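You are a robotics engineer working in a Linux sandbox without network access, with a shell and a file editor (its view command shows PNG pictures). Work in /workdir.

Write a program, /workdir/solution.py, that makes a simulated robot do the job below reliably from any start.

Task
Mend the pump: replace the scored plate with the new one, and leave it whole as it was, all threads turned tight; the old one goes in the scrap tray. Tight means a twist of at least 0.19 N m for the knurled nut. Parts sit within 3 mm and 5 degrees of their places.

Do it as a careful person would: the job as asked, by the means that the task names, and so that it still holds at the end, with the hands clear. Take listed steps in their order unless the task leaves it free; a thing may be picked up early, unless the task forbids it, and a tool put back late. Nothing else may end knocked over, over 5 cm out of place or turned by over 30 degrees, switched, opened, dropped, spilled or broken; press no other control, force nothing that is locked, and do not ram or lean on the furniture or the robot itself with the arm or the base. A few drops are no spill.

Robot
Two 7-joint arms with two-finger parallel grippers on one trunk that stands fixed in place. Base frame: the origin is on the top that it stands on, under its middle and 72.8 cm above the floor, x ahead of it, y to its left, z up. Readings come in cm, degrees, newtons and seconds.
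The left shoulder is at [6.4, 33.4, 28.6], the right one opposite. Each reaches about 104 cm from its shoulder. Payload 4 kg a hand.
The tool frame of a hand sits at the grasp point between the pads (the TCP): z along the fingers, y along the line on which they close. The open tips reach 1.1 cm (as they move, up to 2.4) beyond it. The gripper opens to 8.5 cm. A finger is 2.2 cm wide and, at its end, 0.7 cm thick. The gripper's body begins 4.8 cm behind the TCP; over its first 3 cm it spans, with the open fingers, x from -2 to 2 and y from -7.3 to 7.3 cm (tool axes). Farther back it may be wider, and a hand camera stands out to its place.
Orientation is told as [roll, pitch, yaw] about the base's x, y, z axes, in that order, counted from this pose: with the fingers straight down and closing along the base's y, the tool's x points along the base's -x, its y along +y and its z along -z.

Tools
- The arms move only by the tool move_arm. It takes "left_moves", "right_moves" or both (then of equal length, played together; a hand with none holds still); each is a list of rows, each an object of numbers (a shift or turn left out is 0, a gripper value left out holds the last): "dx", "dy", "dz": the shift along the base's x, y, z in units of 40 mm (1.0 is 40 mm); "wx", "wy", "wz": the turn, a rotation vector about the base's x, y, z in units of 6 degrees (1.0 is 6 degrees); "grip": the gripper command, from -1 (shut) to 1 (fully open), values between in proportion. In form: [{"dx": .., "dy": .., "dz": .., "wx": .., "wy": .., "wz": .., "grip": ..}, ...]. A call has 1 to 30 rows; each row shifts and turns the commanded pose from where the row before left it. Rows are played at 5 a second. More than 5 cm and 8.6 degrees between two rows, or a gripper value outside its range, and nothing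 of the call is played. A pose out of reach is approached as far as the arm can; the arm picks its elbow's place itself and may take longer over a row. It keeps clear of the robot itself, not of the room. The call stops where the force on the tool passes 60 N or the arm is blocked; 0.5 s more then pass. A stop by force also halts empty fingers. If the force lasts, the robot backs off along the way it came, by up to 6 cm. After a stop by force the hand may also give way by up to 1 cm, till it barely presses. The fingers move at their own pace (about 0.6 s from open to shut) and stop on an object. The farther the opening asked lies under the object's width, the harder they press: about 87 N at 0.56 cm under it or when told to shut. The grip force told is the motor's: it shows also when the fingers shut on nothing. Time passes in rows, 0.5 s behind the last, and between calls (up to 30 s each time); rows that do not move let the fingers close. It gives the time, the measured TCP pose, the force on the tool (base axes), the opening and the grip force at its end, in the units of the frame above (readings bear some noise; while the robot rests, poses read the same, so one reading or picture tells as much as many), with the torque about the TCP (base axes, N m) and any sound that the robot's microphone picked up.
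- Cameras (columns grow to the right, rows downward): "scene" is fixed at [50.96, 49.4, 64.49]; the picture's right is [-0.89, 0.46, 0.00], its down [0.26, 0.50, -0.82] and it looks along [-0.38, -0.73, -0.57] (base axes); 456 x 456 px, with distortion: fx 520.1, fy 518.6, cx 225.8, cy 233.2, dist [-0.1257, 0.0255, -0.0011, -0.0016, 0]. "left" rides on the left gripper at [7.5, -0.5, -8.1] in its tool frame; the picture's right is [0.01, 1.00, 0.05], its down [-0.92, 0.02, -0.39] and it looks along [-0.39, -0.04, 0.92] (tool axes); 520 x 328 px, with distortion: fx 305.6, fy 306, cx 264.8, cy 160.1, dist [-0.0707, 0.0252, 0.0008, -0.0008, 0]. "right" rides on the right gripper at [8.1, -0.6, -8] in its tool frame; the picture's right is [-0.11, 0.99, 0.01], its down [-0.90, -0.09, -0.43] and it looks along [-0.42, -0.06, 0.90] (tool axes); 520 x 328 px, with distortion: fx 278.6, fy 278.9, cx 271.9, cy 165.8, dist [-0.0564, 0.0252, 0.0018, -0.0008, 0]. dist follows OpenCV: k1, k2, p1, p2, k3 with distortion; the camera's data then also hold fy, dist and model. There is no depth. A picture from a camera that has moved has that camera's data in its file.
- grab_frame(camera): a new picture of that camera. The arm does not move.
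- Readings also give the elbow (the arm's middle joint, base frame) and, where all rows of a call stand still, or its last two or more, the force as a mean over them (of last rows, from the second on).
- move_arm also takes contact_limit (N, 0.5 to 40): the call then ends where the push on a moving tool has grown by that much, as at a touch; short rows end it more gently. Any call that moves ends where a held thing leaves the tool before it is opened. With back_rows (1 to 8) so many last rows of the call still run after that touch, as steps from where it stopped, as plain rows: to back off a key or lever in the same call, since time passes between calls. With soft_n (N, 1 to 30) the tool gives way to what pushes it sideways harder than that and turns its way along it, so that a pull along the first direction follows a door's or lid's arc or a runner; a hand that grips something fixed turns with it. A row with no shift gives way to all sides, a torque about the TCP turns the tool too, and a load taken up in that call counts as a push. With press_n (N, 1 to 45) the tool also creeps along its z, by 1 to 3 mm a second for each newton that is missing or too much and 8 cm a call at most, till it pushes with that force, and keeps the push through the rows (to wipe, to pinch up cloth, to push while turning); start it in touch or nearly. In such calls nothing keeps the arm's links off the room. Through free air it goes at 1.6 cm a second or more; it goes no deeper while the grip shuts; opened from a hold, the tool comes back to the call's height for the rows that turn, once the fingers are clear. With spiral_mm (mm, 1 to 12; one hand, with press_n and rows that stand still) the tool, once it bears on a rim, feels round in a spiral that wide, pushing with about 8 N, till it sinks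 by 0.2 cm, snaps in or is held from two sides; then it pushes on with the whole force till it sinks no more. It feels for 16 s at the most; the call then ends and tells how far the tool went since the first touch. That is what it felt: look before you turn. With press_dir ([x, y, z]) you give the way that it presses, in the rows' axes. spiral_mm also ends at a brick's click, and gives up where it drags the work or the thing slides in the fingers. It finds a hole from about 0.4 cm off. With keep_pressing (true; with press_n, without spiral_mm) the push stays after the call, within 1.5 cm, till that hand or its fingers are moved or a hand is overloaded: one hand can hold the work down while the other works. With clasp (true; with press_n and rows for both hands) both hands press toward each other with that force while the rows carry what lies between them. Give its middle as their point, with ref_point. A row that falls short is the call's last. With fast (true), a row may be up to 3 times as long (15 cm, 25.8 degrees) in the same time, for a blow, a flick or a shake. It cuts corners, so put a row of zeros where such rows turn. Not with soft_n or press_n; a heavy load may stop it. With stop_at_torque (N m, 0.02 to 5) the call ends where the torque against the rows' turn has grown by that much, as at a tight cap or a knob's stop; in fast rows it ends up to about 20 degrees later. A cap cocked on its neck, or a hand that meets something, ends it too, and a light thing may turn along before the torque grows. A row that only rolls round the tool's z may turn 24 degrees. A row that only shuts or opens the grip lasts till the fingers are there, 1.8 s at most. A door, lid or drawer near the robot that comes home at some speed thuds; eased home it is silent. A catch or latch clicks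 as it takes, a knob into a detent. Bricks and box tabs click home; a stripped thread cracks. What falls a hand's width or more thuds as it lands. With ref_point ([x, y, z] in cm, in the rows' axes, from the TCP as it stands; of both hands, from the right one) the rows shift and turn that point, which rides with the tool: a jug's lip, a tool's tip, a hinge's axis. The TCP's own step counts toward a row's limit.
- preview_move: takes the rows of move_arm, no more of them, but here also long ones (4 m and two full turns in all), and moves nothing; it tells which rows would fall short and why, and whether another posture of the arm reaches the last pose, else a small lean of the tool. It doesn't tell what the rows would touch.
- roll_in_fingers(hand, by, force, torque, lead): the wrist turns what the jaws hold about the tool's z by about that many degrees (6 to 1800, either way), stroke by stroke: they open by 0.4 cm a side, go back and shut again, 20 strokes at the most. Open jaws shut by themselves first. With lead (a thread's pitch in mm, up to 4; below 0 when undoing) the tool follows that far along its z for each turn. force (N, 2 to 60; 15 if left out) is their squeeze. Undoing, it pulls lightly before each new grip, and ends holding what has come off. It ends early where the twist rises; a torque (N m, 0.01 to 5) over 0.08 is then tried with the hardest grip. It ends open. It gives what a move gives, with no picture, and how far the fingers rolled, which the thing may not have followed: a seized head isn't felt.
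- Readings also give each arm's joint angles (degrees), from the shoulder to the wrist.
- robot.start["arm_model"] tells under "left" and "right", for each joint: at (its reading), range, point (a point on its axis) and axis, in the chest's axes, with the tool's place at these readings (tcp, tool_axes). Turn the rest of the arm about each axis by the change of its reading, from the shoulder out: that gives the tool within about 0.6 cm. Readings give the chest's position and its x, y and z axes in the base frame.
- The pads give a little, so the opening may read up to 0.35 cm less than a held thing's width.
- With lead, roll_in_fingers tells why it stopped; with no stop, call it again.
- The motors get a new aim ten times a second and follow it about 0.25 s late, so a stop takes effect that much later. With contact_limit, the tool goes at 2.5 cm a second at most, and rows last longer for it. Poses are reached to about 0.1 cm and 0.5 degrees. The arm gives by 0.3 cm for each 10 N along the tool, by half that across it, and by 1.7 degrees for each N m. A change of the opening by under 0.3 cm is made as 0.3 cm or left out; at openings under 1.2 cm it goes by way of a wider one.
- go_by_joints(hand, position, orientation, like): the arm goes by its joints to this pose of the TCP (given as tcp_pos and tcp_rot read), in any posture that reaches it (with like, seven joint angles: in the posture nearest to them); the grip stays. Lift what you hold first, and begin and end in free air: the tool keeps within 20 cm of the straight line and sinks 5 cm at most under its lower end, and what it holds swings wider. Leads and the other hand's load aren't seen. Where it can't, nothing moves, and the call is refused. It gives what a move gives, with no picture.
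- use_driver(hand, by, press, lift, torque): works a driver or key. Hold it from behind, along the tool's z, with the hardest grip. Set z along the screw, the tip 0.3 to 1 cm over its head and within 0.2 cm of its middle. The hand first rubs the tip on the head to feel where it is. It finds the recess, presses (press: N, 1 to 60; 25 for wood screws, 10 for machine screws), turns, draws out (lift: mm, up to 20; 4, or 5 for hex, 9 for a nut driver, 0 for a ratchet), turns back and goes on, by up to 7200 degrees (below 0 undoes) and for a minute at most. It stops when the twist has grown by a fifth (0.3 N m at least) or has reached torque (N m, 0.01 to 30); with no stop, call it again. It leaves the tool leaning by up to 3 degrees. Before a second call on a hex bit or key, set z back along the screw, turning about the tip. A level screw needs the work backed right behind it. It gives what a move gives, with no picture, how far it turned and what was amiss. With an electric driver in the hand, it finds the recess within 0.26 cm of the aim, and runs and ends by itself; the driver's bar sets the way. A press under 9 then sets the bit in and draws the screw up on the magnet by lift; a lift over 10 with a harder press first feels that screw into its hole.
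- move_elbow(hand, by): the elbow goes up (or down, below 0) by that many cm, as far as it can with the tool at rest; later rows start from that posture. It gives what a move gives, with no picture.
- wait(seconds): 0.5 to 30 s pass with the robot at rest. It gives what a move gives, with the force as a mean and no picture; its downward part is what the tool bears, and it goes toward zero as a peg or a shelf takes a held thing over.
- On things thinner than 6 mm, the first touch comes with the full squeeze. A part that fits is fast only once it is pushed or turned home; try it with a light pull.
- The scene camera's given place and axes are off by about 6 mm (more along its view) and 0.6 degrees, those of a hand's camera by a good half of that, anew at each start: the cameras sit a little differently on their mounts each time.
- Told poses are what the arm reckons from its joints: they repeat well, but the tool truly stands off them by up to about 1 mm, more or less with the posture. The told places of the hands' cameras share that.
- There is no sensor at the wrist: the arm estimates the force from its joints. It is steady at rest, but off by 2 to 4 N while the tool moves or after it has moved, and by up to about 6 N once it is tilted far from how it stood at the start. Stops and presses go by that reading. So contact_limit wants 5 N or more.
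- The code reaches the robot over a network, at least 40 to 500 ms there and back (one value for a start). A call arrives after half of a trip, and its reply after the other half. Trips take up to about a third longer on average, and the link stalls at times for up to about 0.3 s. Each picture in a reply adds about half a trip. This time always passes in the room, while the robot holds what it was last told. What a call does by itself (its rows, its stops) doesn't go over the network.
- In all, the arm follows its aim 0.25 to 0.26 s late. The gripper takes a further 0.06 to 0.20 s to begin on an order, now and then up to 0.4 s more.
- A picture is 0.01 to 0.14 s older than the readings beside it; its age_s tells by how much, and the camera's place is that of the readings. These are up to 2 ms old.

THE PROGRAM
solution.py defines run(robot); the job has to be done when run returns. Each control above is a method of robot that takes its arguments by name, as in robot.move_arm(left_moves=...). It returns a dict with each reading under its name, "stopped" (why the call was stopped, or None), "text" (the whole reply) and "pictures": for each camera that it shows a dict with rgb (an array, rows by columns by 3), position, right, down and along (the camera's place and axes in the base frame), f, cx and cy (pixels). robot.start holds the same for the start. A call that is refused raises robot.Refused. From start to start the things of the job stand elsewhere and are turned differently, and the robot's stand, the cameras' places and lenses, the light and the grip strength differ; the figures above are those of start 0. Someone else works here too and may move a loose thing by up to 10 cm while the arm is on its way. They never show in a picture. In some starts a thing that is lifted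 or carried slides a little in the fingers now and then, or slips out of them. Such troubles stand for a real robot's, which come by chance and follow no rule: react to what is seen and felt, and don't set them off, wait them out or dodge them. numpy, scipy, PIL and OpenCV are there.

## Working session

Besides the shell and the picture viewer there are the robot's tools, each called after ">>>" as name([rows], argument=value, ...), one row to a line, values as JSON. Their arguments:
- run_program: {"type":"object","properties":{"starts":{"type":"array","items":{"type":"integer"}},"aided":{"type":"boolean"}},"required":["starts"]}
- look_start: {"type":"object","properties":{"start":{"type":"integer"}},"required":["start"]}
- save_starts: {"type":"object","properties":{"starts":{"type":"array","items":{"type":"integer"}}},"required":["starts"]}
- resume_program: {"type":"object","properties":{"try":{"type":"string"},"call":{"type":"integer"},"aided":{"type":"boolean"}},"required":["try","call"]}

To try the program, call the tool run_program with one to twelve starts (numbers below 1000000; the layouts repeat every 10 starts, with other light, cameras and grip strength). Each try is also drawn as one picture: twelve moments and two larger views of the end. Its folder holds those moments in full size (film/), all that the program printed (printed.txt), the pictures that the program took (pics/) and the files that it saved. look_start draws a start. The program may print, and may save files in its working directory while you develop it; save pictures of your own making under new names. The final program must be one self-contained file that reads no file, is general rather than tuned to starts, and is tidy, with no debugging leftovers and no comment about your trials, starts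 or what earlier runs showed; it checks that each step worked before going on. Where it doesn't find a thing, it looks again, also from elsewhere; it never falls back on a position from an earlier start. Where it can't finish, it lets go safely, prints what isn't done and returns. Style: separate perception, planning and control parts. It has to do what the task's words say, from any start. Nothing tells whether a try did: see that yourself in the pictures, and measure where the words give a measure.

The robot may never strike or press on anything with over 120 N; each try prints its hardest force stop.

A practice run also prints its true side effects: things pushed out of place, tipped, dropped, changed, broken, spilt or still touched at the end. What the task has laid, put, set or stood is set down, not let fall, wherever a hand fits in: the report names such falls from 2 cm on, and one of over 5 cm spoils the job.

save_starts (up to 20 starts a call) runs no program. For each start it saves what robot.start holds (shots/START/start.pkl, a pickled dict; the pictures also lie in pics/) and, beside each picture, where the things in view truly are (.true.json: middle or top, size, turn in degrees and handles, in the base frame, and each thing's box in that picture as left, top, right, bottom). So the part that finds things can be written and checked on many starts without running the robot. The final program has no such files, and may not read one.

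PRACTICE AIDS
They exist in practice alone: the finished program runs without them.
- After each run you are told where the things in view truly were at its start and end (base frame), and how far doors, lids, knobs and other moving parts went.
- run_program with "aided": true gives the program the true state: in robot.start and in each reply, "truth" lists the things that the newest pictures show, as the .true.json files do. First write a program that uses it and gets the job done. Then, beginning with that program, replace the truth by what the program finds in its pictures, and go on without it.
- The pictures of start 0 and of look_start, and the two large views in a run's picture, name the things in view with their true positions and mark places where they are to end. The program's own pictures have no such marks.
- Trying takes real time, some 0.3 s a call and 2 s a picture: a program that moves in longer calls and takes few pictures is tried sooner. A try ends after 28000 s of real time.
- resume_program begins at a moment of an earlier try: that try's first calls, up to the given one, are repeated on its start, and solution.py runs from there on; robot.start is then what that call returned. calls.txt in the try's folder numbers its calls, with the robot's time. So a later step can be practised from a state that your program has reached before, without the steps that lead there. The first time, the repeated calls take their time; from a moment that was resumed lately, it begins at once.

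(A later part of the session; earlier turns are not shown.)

```bash
cd /workdir; cat src/p4_plan.py | sed -n 170,463p
```

```text
    pinch, (cosine, sine) = np.where(aside, 0.3, design.pinch), direction(lean).T
    low, high = design.grip_level * part.scale, design.grip_top * part.scale
    depth = pinch * np.abs(cosine) + 1.1 * np.abs(sine)
    level = low + depth + shallow - part.width / 2 * np.abs(direction(cant)[:, 1])
    if part.is_round:
        level = np.where(cosine > -0.3, np.minimum(level, high - 0.45), np.maximum(high - depth - 0.1, low + 0.3))
    grasps = (shift(along, 0, level) @ turn(z=spin) @ turn(x=cant) @ turn(y=lean) @ FINGERS_DOWN
              @ shift(aside, 0, pinch - fingertip(part.width)))
    x, y, z = apply(inverse(grasps), part.shape.corners).T
    clash = ((np.abs(x) < 1.05) & (np.abs(y) > part.width / 2 + 0.15) & (z < fingertip(part.width) - 0.05)).any(0)
    costs = 0.7 * np.abs(lean) + 3 * along ** 2 + 30 * shallow + 40 * np.abs(aside) + 4 * np.abs(cant)
    return grasps[~clash], costs[~clash]


def face_grasps_of(part, side):
    """The ways to take a part that has this side up from face to face, and their costs."""
    alongs, leans = ([0], range(-30, 31, 15)) if part.is_round else ([0, 2, -2, 4, -4], range(-40, 41, 10))
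    along, lean = np.array(list(itertools.product(alongs, leans)), float).T
    tip = -0.6 if part.is_round else part.width / 2 - 1.2
    on_side = turn(y=-90) @ turn(z=-side) @ shift(*-part.shape.middle)
    grasps = (inverse(on_side) @ shift(0, along, tip) @ turn(x=lean) @ turn(z=[90, -90])[:, None] @ FINGERS_DOWN
              @ shift(z=-fingertip(part.shape.height)))
    return grasps.reshape(-1, 4, 4), np.tile(150 + 0.7 * np.abs(lean) + 3 * along ** 2, 2)


@dataclass
class Move:
    """One carry of a part: by which hand, held how, and to where."""
    cost: float
    hand: str = None
    grasp: np.ndarray = None
    goal: np.ndarray = None
    place: str = None  # "seat", "tray", "bench", or the plate rest's "home"; none for a slide or a shove


def cheapest(moves):
    return min(moves, key=lambda move: move.cost, default=Move(np.inf))


class Planner:
    """Chooses hands, grasps, viewpoints and places on the bench."""
    CHANGE_OF_HANDS, CHANGE_OF_GRASP, TURNED_ROUND = 25, 70, 120

    def __init__(self, scene):
        self.scene = scene
        self.reserved = {}  # room on the bench that is kept for a part
        self.refused = []  # poses of a hand where something went wrong

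    def costs(self, terrain, hand, tools, opening):
        costs = terrain.cost(hand, tools, opening)
        for other, pose in self.refused:
            alike = (length((tools - pose)[..., :2, 3]) < 3) & (length((tools - pose)[..., :3, 0]) < 0.4)
            costs = costs + 40 * alike * (other == hand)
        return costs

    def holding_costs(self, terrain, hand, part, poses, grasps):
        """The cost of each of the grasps of a part, at a pose or at each of several."""
        tools, widths = poses[..., None, :, :] @ grasps, part.width_in(grasps)
        costs = np.zeros(tools.shape[:-2])
        for width in np.unique(widths):
            costs[..., widths == width] = self.costs(terrain, hand, tools[..., widths == width, :, :], width + 0.9)
        return costs

    def bare_spot(self, hand, tool):
        """The tool's pose for a touch of the bare bench near the pump, with the fingers nearly shut."""
        terrain = Terrain(self.scene)
        places = Map.PLACES[::5, ::5][terrain.room[::5, ::5] > 0]
        facings = turn(z=bearing(places - COLUMNS[hand]) + twist_of(hand, tool))
        tools = shift(*places.T, self.scene.level + fingertip(3.0)) @ facings @ FINGERS_DOWN
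        costs = (self.costs(terrain, hand, tools, 3.0) + length(places - self.scene.pump.centre[:2])
                 + ramp(terrain.room[Map.cells(places)], 8, 4))
        return tools[costs.argmin()]

    def viewpoint(self, hand, tool, mount, load, target, distance, facing=None):
        """The cost and the tool's pose of a look at the target, past any load; if it can be, from a given side."""
        aim = unit(np.array([0.55 * bool(len(load)), 0, 1]))
        facings = np.arange(0, 360, 15.0)
        leans = turn(*disc_of_points(38, 12.5).T)
        attitudes = (leans[:, None] @ turn(z=facings) @ FINGERS_DOWN).reshape(-1, 4, 4)
        terrain, options = Terrain(self.scene), []
        wanted = heading(tool @ FINGERS_DOWN) if facing is None else facing
        for farther in (0, 5, 12):
            aimed_at = apply(attitudes @ mount, aim[None] * (distance + farther))[:, 0]
            tools = shift(*(target - aimed_at).T) @ attitudes
            raised = terrain.above(tools, FULLY_OPEN, load)[:, 2, 3] - tools[:, 2, 3]
            costs = (self.costs(terrain, hand, tools, FULLY_OPEN) + 2 * farther + 6 * raised
                     + (0.04 if facing is None else 0.3) * np.abs(wrapped(heading(tools @ FINGERS_DOWN) - wanted)))
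            options.append((costs.min(), shift(z=raised[costs.argmin()]) @ tools[costs.argmin()]))
        return min(options, key=lambda option: option[0])

    def goals(self, part, place):
        """The poses that the part may end in, in its seat, at home or in the tray, and their costs."""
        if place == "seat":
            poses = part.twins(self.scene.seat_of(part))
            return poses, self.TURNED_ROUND * (np.arange(len(poses)) > 0) * (not part.is_nut)
        if place == "home":
            x, y, yaw = np.array(list(itertools.product((-1.5, 0, 1.5), (-1.5, 0, 1.5), (-10, 0, 10)))).T
            return self.scene.rest_home @ shift(x, y) @ turn(z=yaw), 20 * np.hypot(x, y) + 3 * np.abs(yaw)
        tray = self.scene.tray
        x, y, yaw, half_turn = np.array(list(itertools.product(range(-2, 3), (-0.5, 0, 0.5), (-6, 0, 6), (0, 180)))).T
        poses = shift(x, y, TRAY_WALL) @ turn(z=yaw + half_turn)
        leeway = (tray.shape.corners.max(0) - np.abs(apply(poses, part.shape.corners)))[..., :2].min((1, 2))
        return tray.pose @ poses, ramp(leeway, 2.5, 1.0) + np.abs(x) + 4 * np.abs(y) + 0.5 * np.abs(yaw)

    def berths(self, part, terrain, near, side):
        """Poses on the free bench for the part, and their costs.

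        One that has tipped this side up may be let go aslant, to settle by itself, or be laid on its side first.
        """
        if part.is_round:
            choices = [(14, 20), (28, 60), (90, 110), (180, 300)] if tilt(part.pose) > 40 else []
        else:
            choices = [(50, 40)] if tilt(part.pose) > 40 else [(9, 20), (18, 30)] if abs(part.pose[2, 1]) > 0.1 else []
        slants, slant_costs = np.array([(0, 0), *choices]).T
        yaws = np.arange(0, 360, 30 if part.is_round else 15) + heading(part.pose) + side
        attitudes = standing(part.shape, (turn(z=yaws)[:, None] @ turn(y=-slants) @ turn(z=-side)).reshape(-1, 4, 4))
        places = Map.PLACES[::5, ::5][terrain.room[::5, ::5] > 3]
        haul, brink = (1.0, 20) if part.is_round else (0.5, 10)  # what can roll stays near, and well inland
        hurdles = widened(terrain.clutter, 3)
        costs = (sum(haul * length(places - point[:2]) + hurdles[Map.cells(np.linspace(point[:2], places, 30))].max(0)
                     for point in near)
                 + np.maximum(brink - terrain.inland[Map.cells(places)], 0)
                 + np.maximum(10 - TO_TRUNK[Map.cells(places)], 0) + 2 * np.maximum(COLUMNS["left"][0] - places[:, 0], 0))
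        poses = shift(*places.T, self.scene.level)[:, None] @ attitudes
        room = np.column_stack([terrain.room[Map.cells(places[:, None] + hull[:, :2])].min(1)
                                for hull in apply(attitudes, part.shape.hull)])
        costs = (costs[:, None] + ramp(room, 5, 1.5) + np.tile(slant_costs, len(yaws))).ravel()
        usable = np.argsort(costs)[:np.isfinite(costs).sum()]
        return poses.reshape(-1, 4, 4)[usable], costs[usable]

    def move(self, part, place, hand_in_use, grasp=None, gone=()):
        """The next carry that brings the part toward a place; by way of the bench, if one grasp won't do.

        A part that is already held comes with its grasp. For a later carry, some things will be gone.
        """
        terrain = Terrain(self.scene, [part, *gone])

        def departures_with(spins):
            if grasp is not None:
                return {hand_in_use: (grasp[None], np.zeros(1))}
            ways, costs = map(np.concatenate, zip(grasps_of(part, spins), face_grasps_of(part, spins[0])))
            return {hand: shortlist(ways, costs + self.holding_costs(terrain, hand, part, part.pose, ways)
                                    + self.CHANGE_OF_HANDS * (hand != hand_in_use)) for hand in COLUMNS}

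        side = upper_side(part, part.pose[2])
        departures = departures_with(side + np.arange(0, 360, 15))
        best, arrivals, near = Move(np.inf), None, [part.centre]
        if place != "bench" and tilt(part.pose) < 40:
            goals, goal_costs = shortlist(*self.goals(part, place), 90)
            best = cheapest(self.carries(terrain, part, departures, goals, goal_costs, place))
            grasps, grasp_costs = grasps_of(part)
            arrivals = {hand: shortlist(grasps, grasp_costs + self.CHANGE_OF_GRASP + (
                self.holding_costs(terrain, hand, part, goals, grasps) + goal_costs[:, None]).min(0))
                for hand in COLUMNS}
            near.append(goals[0, :3, 3])
        elif part.is_round and tilt(part.pose) >= 40:  # it is turned over in the plane of its easiest grasp
            easiest = min(departures.values(), key=lambda departure: departure[1][0])[0][0]
            side = bearing(0.01 * easiest[:, 0] - easiest[:, 2])
            departures = departures_with([side, side + 180])
            onward = grasps_of(part, [side, side + 180], [0, 37.5, -52.5, -67.5, 127.5, -150])
            arrivals = dict.fromkeys(COLUMNS, shortlist(*onward, 36))
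        ghosts = [ghost for other, ghost in self.reserved.items() if other is not part]
        for kept_free in (ghosts, []):
            if best.cost > (self.CHANGE_OF_GRASP if kept_free is ghosts else 1000):
                berths = self.berths(part, Terrain(self.scene, [part], kept_free), near, side)
                best = cheapest([best, self.by_bench(terrain, part, departures, *berths, arrivals)])
        return best

    def carries(self, terrain, part, departures, goals, goal_costs, place):
        """The best carry to each of the goals. Into its seat, a part has to be held squarely."""
        moves = [[Move(np.inf)] for _ in goals]
        for hand, (grasps, grasp_costs) in departures.items():
            costs = (self.holding_costs(terrain, hand, part, goals, grasps) + grasp_costs + goal_costs[:, None]
                     + ramp(np.abs(grasps[:, 2, 1]) * (place == "seat"), 0.1, 0.2))
            for options, goal, row in zip(moves, goals, costs):
                options.append(Move(row.min(), hand, grasps[row.argmin()], goal, place))
        return [cheapest(options) for options in moves]

    def by_bench(self, terrain, part, departures, berths, berth_costs, arrivals):
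        """The best carry to a berth from where one of the arrivals, if any are given, can take the part on."""
        best = Move(np.inf)
        unavoidable = sum(min(costs[0] for _, costs in leg.values()) for leg in (departures, arrivals) if leg)
        for first in range(0, len(berths), 200):
            goals, costs = berths[first:first + 200], berth_costs[first:first + 200]
            if costs[0] + unavoidable >= best.cost:
                break
            if arrivals:
                costs = np.array([move.cost for move in self.carries(terrain, part, arrivals, goals, costs, "bench")])
            best = cheapest([best, *self.carries(terrain, part, departures, goals, costs, "bench")])
        return best

    def reserve(self, errands, hand):
        """Keep room on the bench for the parts that will need it on their way. Tells whether there is a way for all."""
        self.reserved.clear()
        moves = []
        for part, place in errands:
            moves.append(self.move(part, place, hand, gone=self.scene.parts_that_are("seated")))
            if moves[-1].place == "bench":
                fingers = [] if part.is_round else [block(3, part.width + 4, 0, 1, "grey")]
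                self.reserved[part] = Thing(part.name, Shape(part.shape.solids + fingers), moves[-1].goal)
        return all(np.isfinite(move.cost) for move in moves)

    def strokes(self, terrain, hand, nut, pose):
        """The tool's poses along the longest turn that a hand can give a nut at this pose, anticlockwise."""
        facings = bearing(pose[:2, 3] - COLUMNS[hand]) + np.arange(-150, 151, 6)
        height = nut.design.grip_level * nut.scale + fingertip(nut.width)
        tools = shift(*pose[:3, 3] + UP * height) @ turn(z=facings) @ FINGERS_DOWN
        tools = tools[longest_run(self.costs(terrain, hand, tools, nut.width + 0.9) < 35)]
        spare = max(len(tools) - 41, 0) // 2
        return tools[spare:spare + 41]

    def station_cost(self, terrain, hand, pose):
        """How awkward it would be for one hand to work upright on the pump at this pose, or a little nearer or farther."""
        cost, outward = 0, unit(pose[:2, 3] - COLUMNS[hand])
        for part in map(self.scene.parts.get, ("first nut", "second nut", "scored plate")):
            if part.is_nut:
                tools = self.strokes(terrain, hand, part, pose @ part.seat)
                strayed = shift(*np.outer(outward, [-1, 1]))[:, None] @ tools
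                cost += ramp(np.isfinite(posture_cost(hand, strayed)).all(0).sum(), 30, 15)
            else:
                tools = pose @ part.seat @ shortlist(*grasps_of(part), 2)[0]
            lifted = shift(z=[0, 9])[:, None] @ tools
            cost += self.costs(terrain, hand, lifted, part.width + 0.9).max(0).min(initial=np.inf)
        return cost

    def station(self):
        """The hand that is to work on the pump, and where the pump should stand for it."""
        pump, terrain = self.scene.pump, Terrain(self.scene, self.scene.whole_pump)
        changes = sorted(itertools.product(disc_of_points(18, 1.5), range(-45, 46, 15)),
                         key=lambda change: 2 * length(change[0]) + 0.3 * abs(change[1]))
        best = Move(np.inf)
        for offset, yaw in changes:
            pose, effort = shift(*offset) @ pump.pose @ turn(z=yaw), 2 * length(offset) + 0.3 * abs(yaw)
            effort += 20 * (effort > 0)
            if effort >= best.cost:
                break
            option = cheapest(Move(effort + self.station_cost(terrain, hand, pose), hand, goal=pose) for hand in COLUMNS)
            if option.cost < best.cost and (not effort or self.can_slide(terrain, pose, option.hand)):
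                best = option
        return best

    def can_slide(self, terrain, goal, hand):
        pump = self.scene.pump
        room = terrain.room[Map.cells(apply(between(pump.pose, goal, np.linspace(0, 1, 6)), pump.shape.hull))].min(1)
        return room.min() >= min(room[0], 2) - 0.5 and np.isfinite(self.slide(terrain, goal, hand).cost)

    def slide(self, terrain, goal, hand_in_use):
        """How to slide the closed pump to a pose by its cover."""
        cover, poses = self.scene.parts["cover"], between(self.scene.pump.pose, goal, np.linspace(0, 1, 6))
        grasps, grasp_costs = grasps_of(cover)
        options = []
        for hand in COLUMNS:
            costs = self.holding_costs(terrain, hand, cover, poses @ cover.seat, grasps).max(0) + grasp_costs
            options.append(Move(costs.min() + self.CHANGE_OF_HANDS * (hand != hand_in_use), hand,
                                grasps[costs.argmin()], goal))
        return cheapest(options)

    def shove(self, part, hand_in_use):
        """How the fingertips can bring a hemmed-in part toward open bench: from behind it, or by bearing on its top."""
        terrain, hull = Terrain(self.scene, [part]), apply(part.pose, part.shape.hull)
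        walls = (terrain.known > hull[:, 2].min() + 0.4) | ~self.scene.bench.free
        room = Map.distance_to(walls) - Map.distance_to(~walls)
        to_part = Map.distance_to(Map.relief([part], -np.inf) > -np.inf)
        top = apply(part.pose, 2 * part.shape.middle[None])[0] if tilt(part.pose) < 50 else part.centre + UP * part.width / 2
        attitudes = (turn(*disc_of_points(30, 15).T)[:, None] @ turn(z=np.arange(0, 360, 30)) @ FINGERS_DOWN
                     @ shift(z=-fingertip(NEARLY_SHUT))).reshape(-1, 4, 4)
        grasps, grasp_costs = grasps_of(part, upper_side(part, part.pose[2]) + np.arange(0, 360, 90))
        options = []
        for angle, distance in itertools.product(heading(part.pose) + np.arange(0, 360, 15), (3, 6, 10)):
            way = at_height(direction(angle), 0.0)
            rooms = np.minimum(room[Map.cells(hull + np.linspace(0, distance, 8)[:, None, None] * way)], 3)
            from_trunk = np.minimum(TO_TRUNK[Map.cells(part.centre + np.outer([0, distance], way))], 16)
            gain = (rooms[-1] - rooms[0]).mean() + (rooms[-1].min() - rooms[0].min()) / 2 + np.diff(from_trunk)[0] / 7
            if gain <= 0 or rooms.min() < min(rooms[0].min(), 0.5) - 0.5 or rooms.mean(1).min() < rooms[0].mean() - 0.2:
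                continue
            onward = min(np.min(self.holding_costs(terrain, hand, part, shift(*distance * way) @ part.pose, grasps)
                                + grasp_costs, initial=150) for hand in COLUMNS)
            trail = part.centre - np.arange(0, 12, 0.2)[:, None] * way
            behind = trail[np.argmax(to_part[Map.cells(trail)] > 1.6)]
            behind[2] = hull[:, 2].min()
            for touch, reach, doubt in ((behind, distance + 0.5, 0), (top, distance, 15)):
                tools = shift(*(touch + np.outer([0, reach / 2, reach], way)).T)[:, None] @ turn(z=angle) @ attitudes
                for hand in COLUMNS:
                    costs = self.costs(terrain, hand, tools, NEARLY_SHUT).max(0) + doubt + 2 * distance - 25 * gain + onward
                    options.append(Move(costs.min() + self.CHANGE_OF_HANDS * (hand != hand_in_use), hand,
                                        inverse(part.pose) @ tools[0, costs.argmin()], shift(*reach * way) @ part.pose))
        return cheapest(options)


def shortlist(poses, costs, count=30):
    best = np.argsort(costs, kind="stable")[:max(1, min(count, np.isfinite(costs).sum()))]
    return poses[best], costs[best]
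```

```bash
cd /workdir; cmp solution.py /tmp/solution_037.py && echo same; diff -r src /tmp/src_037 && echo srcsame; sed -n 420,510p src/p3_scene.py; ls runs 2>/dev/null | tail -15; ls
```

```text
same
srcsame
        return best_of(fit(part.shape, start, [view], spread, around, 4) for start in starts)

    def ground_for(self, part):
        """The map of the heights that the part could lie at. A small one fits under overhangs."""
        relief = Map.relief(self.things([part, *self.parts_that_are("loose")]), self.level)
        return ndimage.grey_erosion(relief, 3) if part.is_round else relief

    def at_rest(self, part, eye):
        """The part resting on level ground, where it would look much the same to the eye."""
        tilts = np.array([0, 180, *(part.design.tipped or [90])])
        righting = turn(*unit(np.cross(UP, part.pose[:3, 2] + [1e-6, 0, 0])) * min(tilts - tilt(part.pose), key=abs))
        resting = replace(part, pose=standing(part.shape, righting @ part.pose[None])[0])
        level, ray = self.ground_for(part)[Map.cells(part.centre)], part.centre - eye
        place = eye + ray * (level + resting.centre[2] - eye[2]) / ray[2]
        return replace(part, pose=shift(*place[:2], level) @ resting.pose)

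    def can_lie(self, part, around):
        """Whether the part would rest on something here.

        What only looks like it doesn't count: the leaflet's drawings, another loose part, or the old plate's scores.
        """
        corners, cell = apply(part.pose, part.shape.corners), Map.cells(part.centre)
        under = Map.relief(around, self.level)[Map.cells(np.vstack([apply(part.pose, part.shape.hull), part.centre]))]
        highest = max(under.max() + 0.8, self.level + 4 * (self.clutter[cell] > 0 or not part.is_round))
        core = apply(part.pose, part.shape.core)
        sunk = np.any([thing.shape.contains(apply(inverse(thing.pose), core)) for thing in [*around, ROBOT]], 0)
        doubles = {other: 3.2 if part.is_nut and other.name == "scored plate" else float(other.is_round == part.is_round)
                   for other in self.parts_that_are("loose") if other in around}
        mistaken = any(length((other.centre - part.centre)[:2]) < gap for other, gap in doubles.items())
        return (self.level - (0.3 if part.is_round else 0.7) < corners[:, 2].min() < highest and sunk.mean() < 0.2
                and self.bench.stand[cell] < 10 and not mistaken)

    def match_loose(self, part, start, views):
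        """The match of the part from this pose on, if it can lie there; on level ground if that fits."""
        around = self.around(start, [part])
        free = improved(fit(part.shape, start, views, FREE, around), part.shape, views, FREE, around)
        resting = self.at_rest(replace(part, pose=free.pose), np.mean([view.eye for view in views], 0))
        spins = turn(z=np.arange(0, part.design.period, 20 if part.is_round else 180))
        level = best_of(fit(part.shape, resting.pose @ spin, views, FLAT, around, pivot=shift(*resting.centre))
                        for spin in spins)
        matches = [level, free] if level.support > (0.85 if part.is_round else 0.925) * free.support else [free, level]
        return next((match for match in matches if self.can_lie(replace(part, pose=match.pose), around)), best_of([]))

    def locate(self, part, views, near, radius):
        """The best matches of the part in some views, within the radius of a point.

        The smaller the radius, the more of the ways in which it may lie are tried in full.
        """
        blinded = [view.without(self.things([part])) for view in views]
        ground, matches = self.ground_for(part), []
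        for attitudes, step in likely_attitudes(part):
            step, count, per_place = (step, 9, 3) if radius > 3 else (0.6 * step, 16, 16)
            places = self.bench.places_near(near, radius, step)
            starts = search(part.shape, blinded, at_height(places, ground[Map.cells(places)]),
                            standing(part.shape, attitudes), step, count, ground, per_place)
            if not matches and length((near - self.seat_of(part)[:3, 3])[:2]) < 1.5:  # it may be stuck on its pins
                starts += list(shift(z=np.arange(4)) @ self.seat_of(part))
            for start in starts:
                match = self.match_loose(part, start, views)
                own = fit(part.shape, match.pose, blinded, FIXED, self.around(start, [part]))
                matches.append(Match(match.pose, np.sqrt(match.support * own.support)))
            if best_of(matches).support > BEYOND_DOUBT:
                break
        return distinct(sorted(matches, key=lambda match: -match.support), 4)

    def place(self, part, pose):
        part.pose = pose if part.pose is None else part.twin_near(pose, part.pose)
        part.state = "seated" if self.is_in_seat(part) else "loose"

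    def spot(self, part, view):
        """Update the part's pose and state from a close view. Tells whether it was seen about where it was."""
        if length((part.pose - self.seat_of(part))[:2, 3]) < 1 and tilt(part.pose) < 10:
            match = self.match_in_seat(part, view)
        else:
            around = self.around(part.pose, [part])
            if len(view.edges_of(part.shape, part.pose, around)) < 36:  # it is all but hidden from here
                return True
            match = fit(part.shape, part.pose, [view], STEADY, around, pivot=shift(*part.centre))
        needed = HINTED if part.state == "seated" else SEEN
        if match.support < (HINTED if part.state == "seated" else BEYOND_DOUBT):
            rival = self.match_loose(part, part.pose, [view])
            if rival.support > max(match.support + 0.08, SEEN):
                match = rival
        if match.support > needed:
            self.place(part, match.pose)
        return match.support > needed

    def spot_neighbours(self, part, views):
        """Update the poses of the loose parts that a fallen one may have struck."""
        for other in self.parts_that_are("loose"):
            if other is not part and length(other.centre - part.centre) < 16:
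036_start448
036_start449
036_start450
036_start455
037_start500
037_start501
037_start502
037_start503
037_start504
037_start505
037_start506
037_start507
037_start508
037_start509
037_start510
dev
pics
runs
shots
solution.py
src
start0
```

```bash
cd /workdir; ls runs/037_start507 | head -20; tail -30 runs/037_start507/calls.txt | cut -c1-170; cat runs/037_start507/printed.txt; ls dev | tr '\n' ' '; cat dev/solution_shim.py
```

```text
calls.txt
film
film.png
pics
printed.txt
solution.py
1226 1952.8 s move_arm
1227 1952.9 s grab_frame
1228 1953.5 s preview_move
1229 1955.4 s move_arm
1230 1956.8 s move_arm
1231 1956.9 s grab_frame
1232 1958.1 s move_arm
1233 1959.1 s move_arm
1234 1960.1 s move_arm
1235 1962.3 s move_arm
1236 1962.3 s grab_frame
1237 1963.5 s move_arm
1238 1964.5 s move_arm
1239 1965.5 s move_arm
1240 1967.4 s move_arm
1241 1969.6 s move_arm
1242 1970.8 s move_arm
1243 1972.4 s move_arm
1244 1973.6 s move_arm
1245 1974.6 s move_arm
1246 1974.6 s grab_frame
1247 1975.1 s preview_move
1248 1978.3 s move_arm
1249 1979.5 s move_arm
1250 1979.6 s grab_frame
1251 1985.9 s preview_move
1252 1986.9 s move_arm
1253 1987.0 s grab_frame
1254 1991.3 s preview_move
1255 1994.7 s move_arm
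Trying anew, as the new plate doesn't go into its seat.
The second nut is tight: it bore 0.52 N m.
The first nut is tight: it bore 0.41 N m.
The pump is mended.
P.json __pycache__ a.png b.png build.py colstat.py dims.py ds.py dv.py early.py ed.py fitdims.py fuzz.py held.py ins.py l.sh leaf.py loc.py lvl.py m.sh m1.png m2.png main.py mont.py moved.py ortho0.py raw.py rest.py rest2.py rest3.py restdim.py restmove.py restplan.py restpos.py s.sh shim.py show.py simplan.py solution_plate.py solution_setup.py solution_shim.py sp4.py stands.py stations.py sup.py t1.py t2.py t3.py t4.py t5.py t6.py tight.py xl.py import sys; sys.path.insert(0,'/workdir/dev'); import shim
def run(robot): shim.run(robot,most=45)
```

```bash
cd /workdir; sed -n 510,602p src/p3_scene.py; sed -n 150,170p src/p4_plan.py
```

```text
            if other is not part and length(other.centre - part.centre) < 16:
                unmoved = fit(other.shape, other.pose, views, STEADY, self.around(other.pose, [other]))
                if unmoved.support < SEEN:
                    moved = best_of(self.locate(other, views, other.centre, 8))
                    if moved.support > SURE:
                        self.place(other, moved.pose)

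    def spot_rest(self, views, near, radius):
        """Tell whether the new plate's rest stands within the radius of a point, and note its pose and size.

        Parts may cover it, but a fair share of it has to show in its colour.
        """
        rest, around, best = self.rest, self.things(), SURE
        views = [view.without(around) for view in views]
        for view in views:
            view.clear = view.sight_past(around, 3)
        places = at_height(self.bench.places_near(near, radius, 0.5), self.level)
        for size in REST_SIZES:
            shape = Shape([prism.scaled(size) for prism in REST.prisms])
            face = at_height(disc_of_points(shape.radius, 0.5), shape.solids[0].high - 0.1)
            face = face[shape.contains(face)]
            for start in search(shape, views, places, turn(z=np.arange(0, 180, 5)), 0.5, 4):
                match = improved(fit(shape, start, views, ON_BENCH, around), shape, views, ON_BENCH, around)
                points = apply(match.pose, face)
                shown = np.concatenate([view.colours[shape.colour][view.cells(points[view.sees(points)])] for view in views])
                support = match.support * min(1, 1.3 * shown.sum() / (len(shown) + 25))
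                if support > best:
                    best = support
                    rest.resize(size)
                    self.place(rest, match.pose)
        if best == SURE and rest.state == "loose" and length(rest.centre - near) < radius:
            rest.state = "lost"
        return best > SURE

    def spot_held(self, part, view, tool):
        """Update the pose of a part in the fingers, where it may have slid or swung. Tells whether it was seen.

        One picture tells depth badly, so the less a part is likely to have moved in a way, the better that has to fit.
        """
        pads = tool @ shift(z=fingertip(part.width_in(inverse(part.pose) @ tool)) - part.design.pinch)
        spin = 0 if part.is_nut else 5 if part.is_round else 1

        def or_slid(match, asides, sinks, swings, sideways):
            slid = best_of(fit(part.shape, shift(z=-sink) @ pads @ shift(aside) @ turn(y=swing) @ inverse(pads) @ part.pose,
                               [view], (sideways, 0.1, 0.5, 2, 8, spin), reach=8, pivot=pads)
                           for aside, sink, swing in itertools.product(asides, sinks, swings))
            return slid if slid.support > match.support + 0.04 else match

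        match = fit(part.shape, part.pose, [view], (0.1, 0.1, 0.03, 0.2, 0.3, spin), pivot=pads)
        match = or_slid(match, [0], (0, 0.25, 0.5, 0.8), (0, -8, 8), 0.1 if part.is_round else 0.5)
        if match.support < SURE:
            match = or_slid(match, (0, -0.4, 0.4), (0, 0.4), (0, -8, 8), 0.5)
        if match.support < (HINTED if part.is_round else SURE):
            match = or_slid(match, [0], (0, 0.4), range(-48, 49, 4), 0.5)
        if match.support > HINTED:
            part.pose = match.pose
        return match.support > HINTED

    def spot_tray(self, views):
        """Find the tray as the rectangle over which the views show red, both at its foot and at its rim."""
        levels = np.array([at_height(Map.PLACES, self.level + height) for height in (0, TRAY_HEIGHT)])
        seen = np.array([view.sees(levels).all(0) for view in views])
        red = (seen & np.array([ndimage.binary_fill_holes(view.colours["red"])[view.cells(levels)].all(0)
                                for view in views])).sum(0)
        red[np.isfinite(Map.relief([thing for thing in self.things() if thing.name == "seal plate"], -np.inf))] = 0
        mask = ndimage.binary_opening(ndimage.binary_closing(red > 0.5 * seen.sum(0), np.ones((5, 5))), np.ones((3, 3)))
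        found = []
        for outline in cv2.findContours(mask.astype(np.uint8), cv2.RETR_EXTERNAL, cv2.CHAIN_APPROX_SIMPLE)[0]:
            outline = Map.PLACES[outline[:, 0, 1], outline[:, 0, 0]].astype(np.float32)
            centre, sides, yaw = cv2.minAreaRect(outline)
            if 16 < max(sides) < 32 and 8 < min(sides) < 20 and cv2.contourArea(outline) > 0.6 * np.prod(sides):
                found.append((shift(*centre, self.level) @ turn(z=yaw + 90 * np.argmax(sides)), sorted(sides)[::-1]))
        if found:
            self.tray.pose, sides = min(found, key=lambda item: difference(item[0], self.pump.pose)[0])
            self.tray.shape = tray_shape(*sides)
        return bool(found)


def likely_attitudes(part):
    """The ways in which a part can lie, the likelier first, each with the spacing of the places to try."""
    if part.is_round:
        spins = turn(z=np.arange(0, part.design.period, 15 if part.design.period < 100 else 30))
        tips = [turn(z=yaw) @ turn(y=tip) for yaw in range(0, 360, 15) for tip in part.design.tipped]
        return [(np.vstack([spins, turn(x=180) @ spins, *[tip @ spins[::2] for tip in tips]]), 0.4)]
    leans = [turn(y=pitch) @ turn(x=roll) for pitch in range(-40, 41, 20) for roll in (0, 25, 50, 70, 90)]
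    return [(turn(z=np.arange(0, 180, 6)), 0.7), (np.vstack([turn(z=np.arange(0, 360, 10)) @ lean for lean in leans]), 1.0)]


def standing(shape, attitudes):
    x, y, _ = apply(attitudes, shape.middle[None])[:, 0].T
    return shift(-x, -y, -apply(attitudes, shape.corners)[..., 2].min(1)) @ attitudes


    """The bearing, in its own frame, of the side of a tipped part that points most along a vector."""
    if part.is_round:
        return bearing(up) * (length(up[:2]) > 0.08)
    return np.copysign(90, up[1])


def grasps_of(part, spins=range(0, 360, 15), leans=None):
    """The ways to take the part across, and their costs. The hand can lean about the line on which it closes.

    Where room is short, the fingers may hold a thick plate by its upper part, and a round part by their corners;
    and they may stand more upright than a plate that leans on something.
    """
    design = part.design
    if part.is_round:
        leans = leans or (np.arange(-180, 180, 7.5) if tilt(part.pose) > 20 else np.arange(-45, 46, 15))
        choices = spins, leans, [0], [0], [0, 0.5, -0.5] if tilt(part.pose) > 20 else [0], [0]
    else:
        cants = [0, 13, -13, 18, -18] if abs(part.pose[2, 1]) > 0.2 else [0]
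        choices = [0, 180], np.arange(-40, 41, 5), range(-4, 5), {0, max(part.shape.solids[0].high - 0.7, 0)}, [0], cants
    spin, lean, along, shallow, aside, cant = np.array(list(itertools.product(*choices)), float).T
    pinch, (cosine, sine) = np.where(aside, 0.3, design.pinch), direction(lean).T
```

```bash
cd /workdir; cat src/p0_base.py | sed -n 1,126p; cat dev/solution_setup.py; cat dev/ed.py; cat dev/shim.py
```

```text
"""Mend the gear pump: strip it, scrap the scored plate, and rebuild it round the new one.

The file has five parts: the shapes of the things, perception, planning, control, and the job.
Lengths are in cm and angles in degrees. A pose is a 4 x 4 matrix, in the base frame unless said
otherwise. A grasp is the tool's pose in the frame of the thing that it holds.
"""
import contextlib
import copy
import itertools
from dataclasses import dataclass, replace
from functools import cached_property

import cv2
import numpy as np
from scipy import ndimage
from scipy.optimize import least_squares
from scipy.spatial.transform import Rotation


# ======================================================================================
# Geometry
# ======================================================================================

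UP = np.array([0.0, 0.0, 1.0])
SQUARE = np.array([[1.0, 1.0], [-1.0, 1.0], [-1.0, -1.0], [1.0, -1.0]])
FINGERS_DOWN = np.diag([1.0, -1.0, -1.0, 1.0])  # the tool upright, its camera toward +x


def shift(x=0.0, y=0.0, z=0.0):
    """A translation; arrays give a stack of them."""
    offset = np.stack(np.broadcast_arrays(x, y, z), -1)
    pose = np.tile(np.eye(4), offset.shape[:-1] + (1, 1))
    pose[..., :3, 3] = offset
    return pose


def turn(x=0.0, y=0.0, z=0.0):
    """The rotation with this rotation vector; arrays give a stack of them."""
    vector = np.stack(np.broadcast_arrays(x, y, z), -1)
    pose = np.tile(np.eye(4), vector.shape[:-1] + (1, 1))
    matrices = Rotation.from_rotvec(vector.reshape(-1, 3), degrees=True).as_matrix()
    pose[..., :3, :3] = matrices.reshape(vector.shape[:-1] + (3, 3))
    return pose


def frame(axes, origin):
    pose = shift(*origin)
    pose[:3, :3] = axes
    return pose


def inverse(pose):
    return np.linalg.inv(pose)


def apply(pose, points):
    """The points as the pose, or each of a stack of poses, places them."""
    return points @ np.swapaxes(pose[..., :3, :3], -1, -2) + pose[..., None, :3, 3]


def nudged(pose, change):
    """The pose shifted and turned by six values in its own axes."""
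    return pose @ shift(*change[:3]) @ turn(*change[3:6])


def rotation_between(start, end):
    return Rotation.from_matrix(end[:3, :3] @ start[:3, :3].T).as_rotvec(degrees=True)


def difference(start, end):
    """How far two poses lie apart, and by what angle."""
    return length(end[:3, 3] - start[:3, 3]), length(rotation_between(start, end))


def between(start, end, shares):
    """Poses on the straight way from one pose to another."""
    poses = turn(*np.outer(rotation_between(start, end), shares)) @ start
    poses[:, :3, 3] = start[:3, 3] + np.outer(shares, end[:3, 3] - start[:3, 3])
    return poses


def length(vectors):
    return np.linalg.norm(vectors, axis=-1)


def unit(vectors):
    return vectors / np.maximum(length(vectors), 1e-9)[..., None]


def direction(angles):
    return np.stack([np.cos(np.radians(angles)), np.sin(np.radians(angles))], -1)


def bearing(vectors):
    return np.degrees(np.arctan2(vectors[..., 1], vectors[..., 0]))


def wrapped(angles):
    return (angles + 180) % 360 - 180


def heading(pose):
    """The turn about the vertical that is left when the pose is set upright."""
    return np.degrees(np.arctan2(pose[..., 1, 0] - pose[..., 0, 1], pose[..., 0, 0] + pose[..., 1, 1]))


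def tilt(pose):
    return np.degrees(np.arccos(np.clip(pose[..., 2, 2], -1, 1)))


def at_height(points, z):
    return np.concatenate([points, np.broadcast_to(z, points.shape[:-1])[..., None]], -1)


def lattice(xs, ys):
    return np.stack(np.meshgrid(xs, ys, indexing="ij"), -1)


def disc_of_points(radius, step):
    """Lattice points within the radius, the nearest to the middle first."""
    ticks = np.arange(-(radius // step), radius // step + 1) * step
    points = lattice(ticks, ticks).reshape(-1, 2)
    points = points[length(points) <= radius + 1e-6]
    return points[np.argsort(length(points), kind="stable")]


import sys; sys.path.insert(0,'/workdir/dev'); import shim
def run(robot): shim.run(robot,most=8,until='take_off')
import glob
def sub(old,new,count=1):
    hits=[f for f in sorted(glob.glob('/workdir/src/p*.py')) if old in open(f).read()]
    n=sum(open(f).read().count(old) for f in hits)
    assert n==count or (count==0 and n), (n,old[:90])
    for f in hits:
        s=open(f).read(); open(f,'w').write(s.replace(old,new))
def fun(name,new,cls=None):
    """replace a whole def (with its decorators kept) by new text; empty text deletes it"""
    import ast
    for f in sorted(glob.glob('/workdir/src/p*.py')):
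        s=open(f).read(); t=ast.parse(s)
        for top in t.body:
            nodes=[top] if cls is None else top.body if isinstance(top,ast.ClassDef) and top.name==cls else []
            for n in nodes:
                if isinstance(n,(ast.FunctionDef,ast.ClassDef)) and n.name==name:
                    L=s.split('\n'); a,b=n.lineno-1,n.end_lineno
                    if not new:
                        a-=len(n.decorator_list)
                        while L[a-1]=='': a-=1
                    L[a:b]=new.strip('\n').split('\n') if new else []; open(f,'w').write('\n'.join(L)); return
    raise KeyError(name)
"""dev harness: wraps the program with logging"""
import sys, os, time, json, pickle, traceback, importlib.util, functools
import numpy as np, cv2
np.set_printoptions(precision=2,suppress=True,linewidth=200)
NAMES={'cover':'pump cover','coupling':'shaft coupling','first nut':'knurled nut','second nut':'knurled nut','pump':'pump base'}
def load():
    src=open('/workdir/dev/main.py').read(); open('prog.py','w').write(src)
    spec=importlib.util.spec_from_file_location('main','prog.py'); M=importlib.util.module_from_spec(spec); sys.modules['main']=M; spec.loader.exec_module(M); return M
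class Stop(BaseException): pass
class R:
    """logging robot"""
    def __init__(s,robot): s.r=robot; s.start=robot.start; s.Refused=robot.Refused; s.t=robot.start.get('time',0); s.n=0; s.truth=[]; s.f=None; s.t0=time.time()
    fuse=None; arm=None
    def burn(s,kw):
        '''practice only: open the fingers part way through a carry'''
        if not s.arm.loaded: s.fuse=None; return
        rows=kw[s.arm.hand+'_moves']
        for k,r in enumerate(rows):
            s.fuse-=4*np.linalg.norm([r.get(a,0) for a in ('dx','dy','dz')])
            if s.fuse<0 and 'contact_limit' not in kw:
                kw[s.arm.hand+'_moves']=rows[:min(k,26)]+[dict(r,grip=min(1,2*(s.arm.opening+1.2)/8.5-1)),{'dx':0},{'dx':0},{'dx':0}]; s.fuse=None; s.spent=True; print('INJECTED DROP'); return
    def __getattr__(s,name):
        if name.startswith('__'): raise AttributeError(name)
        def call(**kw):
            s.n+=1
            if name=='move_arm' and s.fuse is not None: s.burn(kw)
            try: r=getattr(s.r,name)(**kw)
            except s.Refused as e: print('      REFUSED',name,str(kw)[:200],e); raise
            s.t=r.get('time',s.t)
            if name=='grab_frame':
                s.f=sorted((a for a in os.listdir('pics') if a.endswith('png')),key=lambda a:int(a.split('_')[0]))[-1]; s.truth=r.get('truth') or []
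                if s.truth: json.dump(s.truth,open('pics/'+s.f[:-4]+'.true.json','w'))
            elif name=='preview_move':
                if 'fall short' in r['text']: print('      PREVIEW',r['text'][:400])
            else:
                h=kw.get('hand') or ('left' if 'left_moves' in kw else 'right' if 'right_moves' in kw else getattr(s,'_h','left')); h=h if isinstance(h,str) else 'left'; s._h=h
                rows=kw.get(h+'_moves',[]); o={k:v for k,v in kw.items() if not k.endswith('moves') and k not in('hand','position','orientation','like')}
                x=[k for k in r if 'reach' in k]
                print(f"      #{s.n} {s.t:.1f} {h[0]} {name if not rows else len(rows)} {o or ''}",np.array(r[h+'_tcp_pos']),np.array(r[h+'_tcp_rot']),'F',np.array(r[h+'_ft_force']).round(),'Mz',r[h+'_moment'][2],'w',r[h+'_grip_width'],r[h+'_gripper_force'],'q',np.round(r[h+'_joint angles']).astype(int),('STOP '+r['stopped'][:60]) if r['stopped'] else '',('HEARD '+str(r['heard'])) if r.get('heard') else '',x or '')
            r.pop('truth',None)
            return r
        return call
def P(M,p): return f"({p[0,3]:.2f},{p[1,3]:.2f},{p[2,3]:.2f} h{M.heading(p):.1f} t{M.tilt(p):.1f})" if p is not None else 'None'
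def instrument(M,rb,dump=True):
    def err(th):
        ts=[t for t in rb.truth if t['name']==NAMES.get(th.name,th.name) and 'centre' in t]
        if not ts or th.pose is None: return ''
        t=min(ts,key=lambda t:np.linalg.norm(t['centre']-th.centre)); per=getattr(getattr(th,'design',None),'period',360)
        return f"ERR {th.centre-t['centre']} yaw {(M.heading(th.pose)-t['yaw']+per/2)%per-per/2:.1f} truetilt {t.get('tilt')}"
    def wrap(cls,name,after=None,before=None):
        f=getattr(cls,name)
        @functools.wraps(f)
        def g(*a,**k):
            if before: before(*a,**k)
            t=time.process_time(); r=f(*a,**k)
            if after: after(r,time.process_time()-t,*a,**k)
            return r
        setattr(cls,name,g)
    sup=[]
    wrap(M,'fit',after=lambda r,t,*a,**k:sup.append(r.support))
    def S():
        o=f"{sup[0]:.2f}/{max(sup):.2f}/{sup[-1]:.2f}x{len(sup)}" if sup else '-'; sup.clear(); return o
    def nm(a): return a.name if hasattr(a,'name') else f"Move({a.cost:.0f},{a.hand},{a.place},{P(M,a.goal)})" if isinstance(a,M.Move) else P(M,a) if getattr(a,'shape',0)==(4,4) else '' if isinstance(a,M.View) else getattr(a,'__name__',None) or str(np.round(a,2) if isinstance(a,(float,np.ndarray)) else a)
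    def keep(sc,v,th):
        with open('seen.pkl','ab') as f: pickle.dump((rb.f,th.name,th.pose,sc.scale,[(t.name,t.pose,getattr(t,'state','')) for t in sc.things()+sc.parts_that_are('held')]),f)
    for n in ('spot','spot_held'):
        wrap(M.Scene,n,before=lambda *a,**k:sup.clear(),after=lambda r,t,sc,part,v,*a,n=n,**k:(print('   ',rb.f,n,part.name,r,S(),part.state,P(M,part.pose),f"rise {sc.rise_of(part):.2f}" if part.state=='seated' else '',err(part),f"{t:.1f}s"),keep(sc,v,part)))
    for n in ('spot_pump','shows_pump','pump_stands_flat'):
        wrap(M.Scene,n,before=lambda *a,**k:sup.clear(),after=lambda r,t,sc,v,n=n:(print('   ',rb.f,n,r,S(),P(M,sc.pump.pose),err(sc.pump),f"{t:.1f}s"),keep(sc,v,sc.pump)))
    def located(r,t,sc,part,views,near,radius):
        print('   ',rb.f,'locate',part.name,len(views),radius,*[f"| {m.support:.2f} {P(M,m.pose)} {err(M.replace(part,pose=m.pose)) if k<2 else ''}" for k,m in enumerate(r[:3])],f"{t:.0f}s"); keep(sc,None,part)
    wrap(M.Scene,'locate',after=located)
    wrap(M.Scene,'match_pump',after=lambda r,t,sc,*a:print('   ',rb.f,'match_pump',f"{r.support:.2f}",P(M,r.pose),f"{t:.1f}s"))
    wrap(M.Scene,'spot_tray',after=lambda r,t,sc,*a:print('   ',rb.f,'tray',r,P(M,sc.tray.pose),r and sc.tray.shape.corners.max(0)*2,[x for x in rb.truth if 'tray' in x['name']]))
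    wrap(M.Scene,'sightings',after=lambda r,t,*a:print('    sightings',[P(M,p) for p in r],f"{t:.1f}s"))
    wrap(M,'calibrate',after=lambda r,t,*a:print('    calib',r[0][:3,3],M.rotation_between(np.eye(4),r[0]),P(M,r[1]),r[2]))
    for n in ('move','station','shove'):
        if n!='slide': wrap(M.Planner,n,after=lambda r,t,pl,*a,n=n,**k:print('    plan',n,*[nm(x) for x in a[:2]],nm(r),f"{t:.1f}s"))
    def look(r,t,arm):
        pickle.dump((arm.white,arm.correction,arm.pose,arm.opening),open('pics/'+rb.f[:-4]+'.pk','wb'))
    wrap(M.Arm,'look',after=look)
    for cls,ns in ((M.Mover,'calibrate find find_pump find_tray look_at look_at_pump'),(M.Fitter,'pick put insert close_on slide_pump unscrew screw_down tighten comes_off shove set_down loosen recover')):
        for n in ns.split():
            if hasattr(cls,n): wrap(cls,n,before=lambda s,*a,n=n,**k:print(' ',n,*[nm(x) for x in a]))
    def lit(s,part):
        if rb.drops and not rb.spent and rb.rng.random()<rb.drops: rb.fuse=rb.rng.uniform(4,26); rb.arm=s.arm
    wrap(M.Fitter,'take_up',before=lit)
    def step(s,f,*a):
        rb.spent=False
        if dump: save(s,rb,f'state_{rb.n}.pkl')
        print(f"STEP #{rb.n} t={rb.t:.0f} real={time.time()-rb.t0:.0f},{__import__('resource').getrusage(0).ru_maxrss>>10}MB",nm(f),*[nm(x) for x in a])
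        if rb.until and rb.until in ' '.join([nm(f),*[nm(x) for x in a]]): raise Stop()
    wrap(M.Fitter,'attempt',before=step)
    def mis(s,msg):
        Exception.__init__(s,msg); print(f'MISHAP #{rb.n}',msg); rb.mishaps+=1
        if rb.mishaps>rb.most: raise Stop()
    M.Mishap.__init__=mis
    M.View.__getstate__=lambda v:{k:x for k,x in v.__dict__.items() if k in('picture','white','told_pose','pose','clear')}
    M.Shape.__reduce__=lambda s:(M.Shape,(s.prisms,))
    M.Design.__reduce__=lambda d:(design,([k for k,v in [*M.DESIGNS.items(),("rest",M.REST)] if v is d][0],))
def design(k): return sys.modules['main'].DESIGNS.get(k) or sys.modules['main'].REST
import gzip
class Pk(pickle.Pickler):
    def persistent_id(s,o): return 'robot' if isinstance(o,R) else None
def save(rep,rb,f):
    ov=rep.overviews
    if rep.station is not None: rep.overviews=[]
    with gzip.open(f,'wb',1) as o: Pk(o).dump(rep)
    rep.overviews=ov
def restore(f,rb=None):
    class U(pickle.Unpickler):
        def persistent_load(s,i): return rb
    return U(gzip.open(f,'rb')).load()
def run(robot,until=None,most=12,resume=None,first=None,drops=0,steps=None):
    out=sys.stdout; sys.stdout=open('log.txt','w',buffering=1)
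    M=load(); rb=R(robot); rb.until=until; rb.mishaps=0; rb.most=most; rb.drops=drops; rb.rng=np.random.default_rng(); instrument(M,rb)
    try:
        if steps:
            old=M.Repair.steps; M.Repair.steps=lambda s:steps(s,old(s))
        if resume:
            rep=restore(resume,rb); rb.n=int(resume.split('_')[-1][:-4]); M.Repair.__init__=lambda s,r:s.__dict__.update(rep.__dict__)
            all_steps=M.Repair.steps
            M.Repair.steps=lambda s:(lambda L:L[[first in w[0] for w in L].index(True):])(all_steps(s))
        M.run(rb)
    except Stop: print('STOPPED BY HARNESS')
    except Exception: traceback.print_exc(file=sys.stdout)
    print(f'END t={rb.t:.0f} real={time.time()-rb.t0:.0f}'); sys.stdout=out
```

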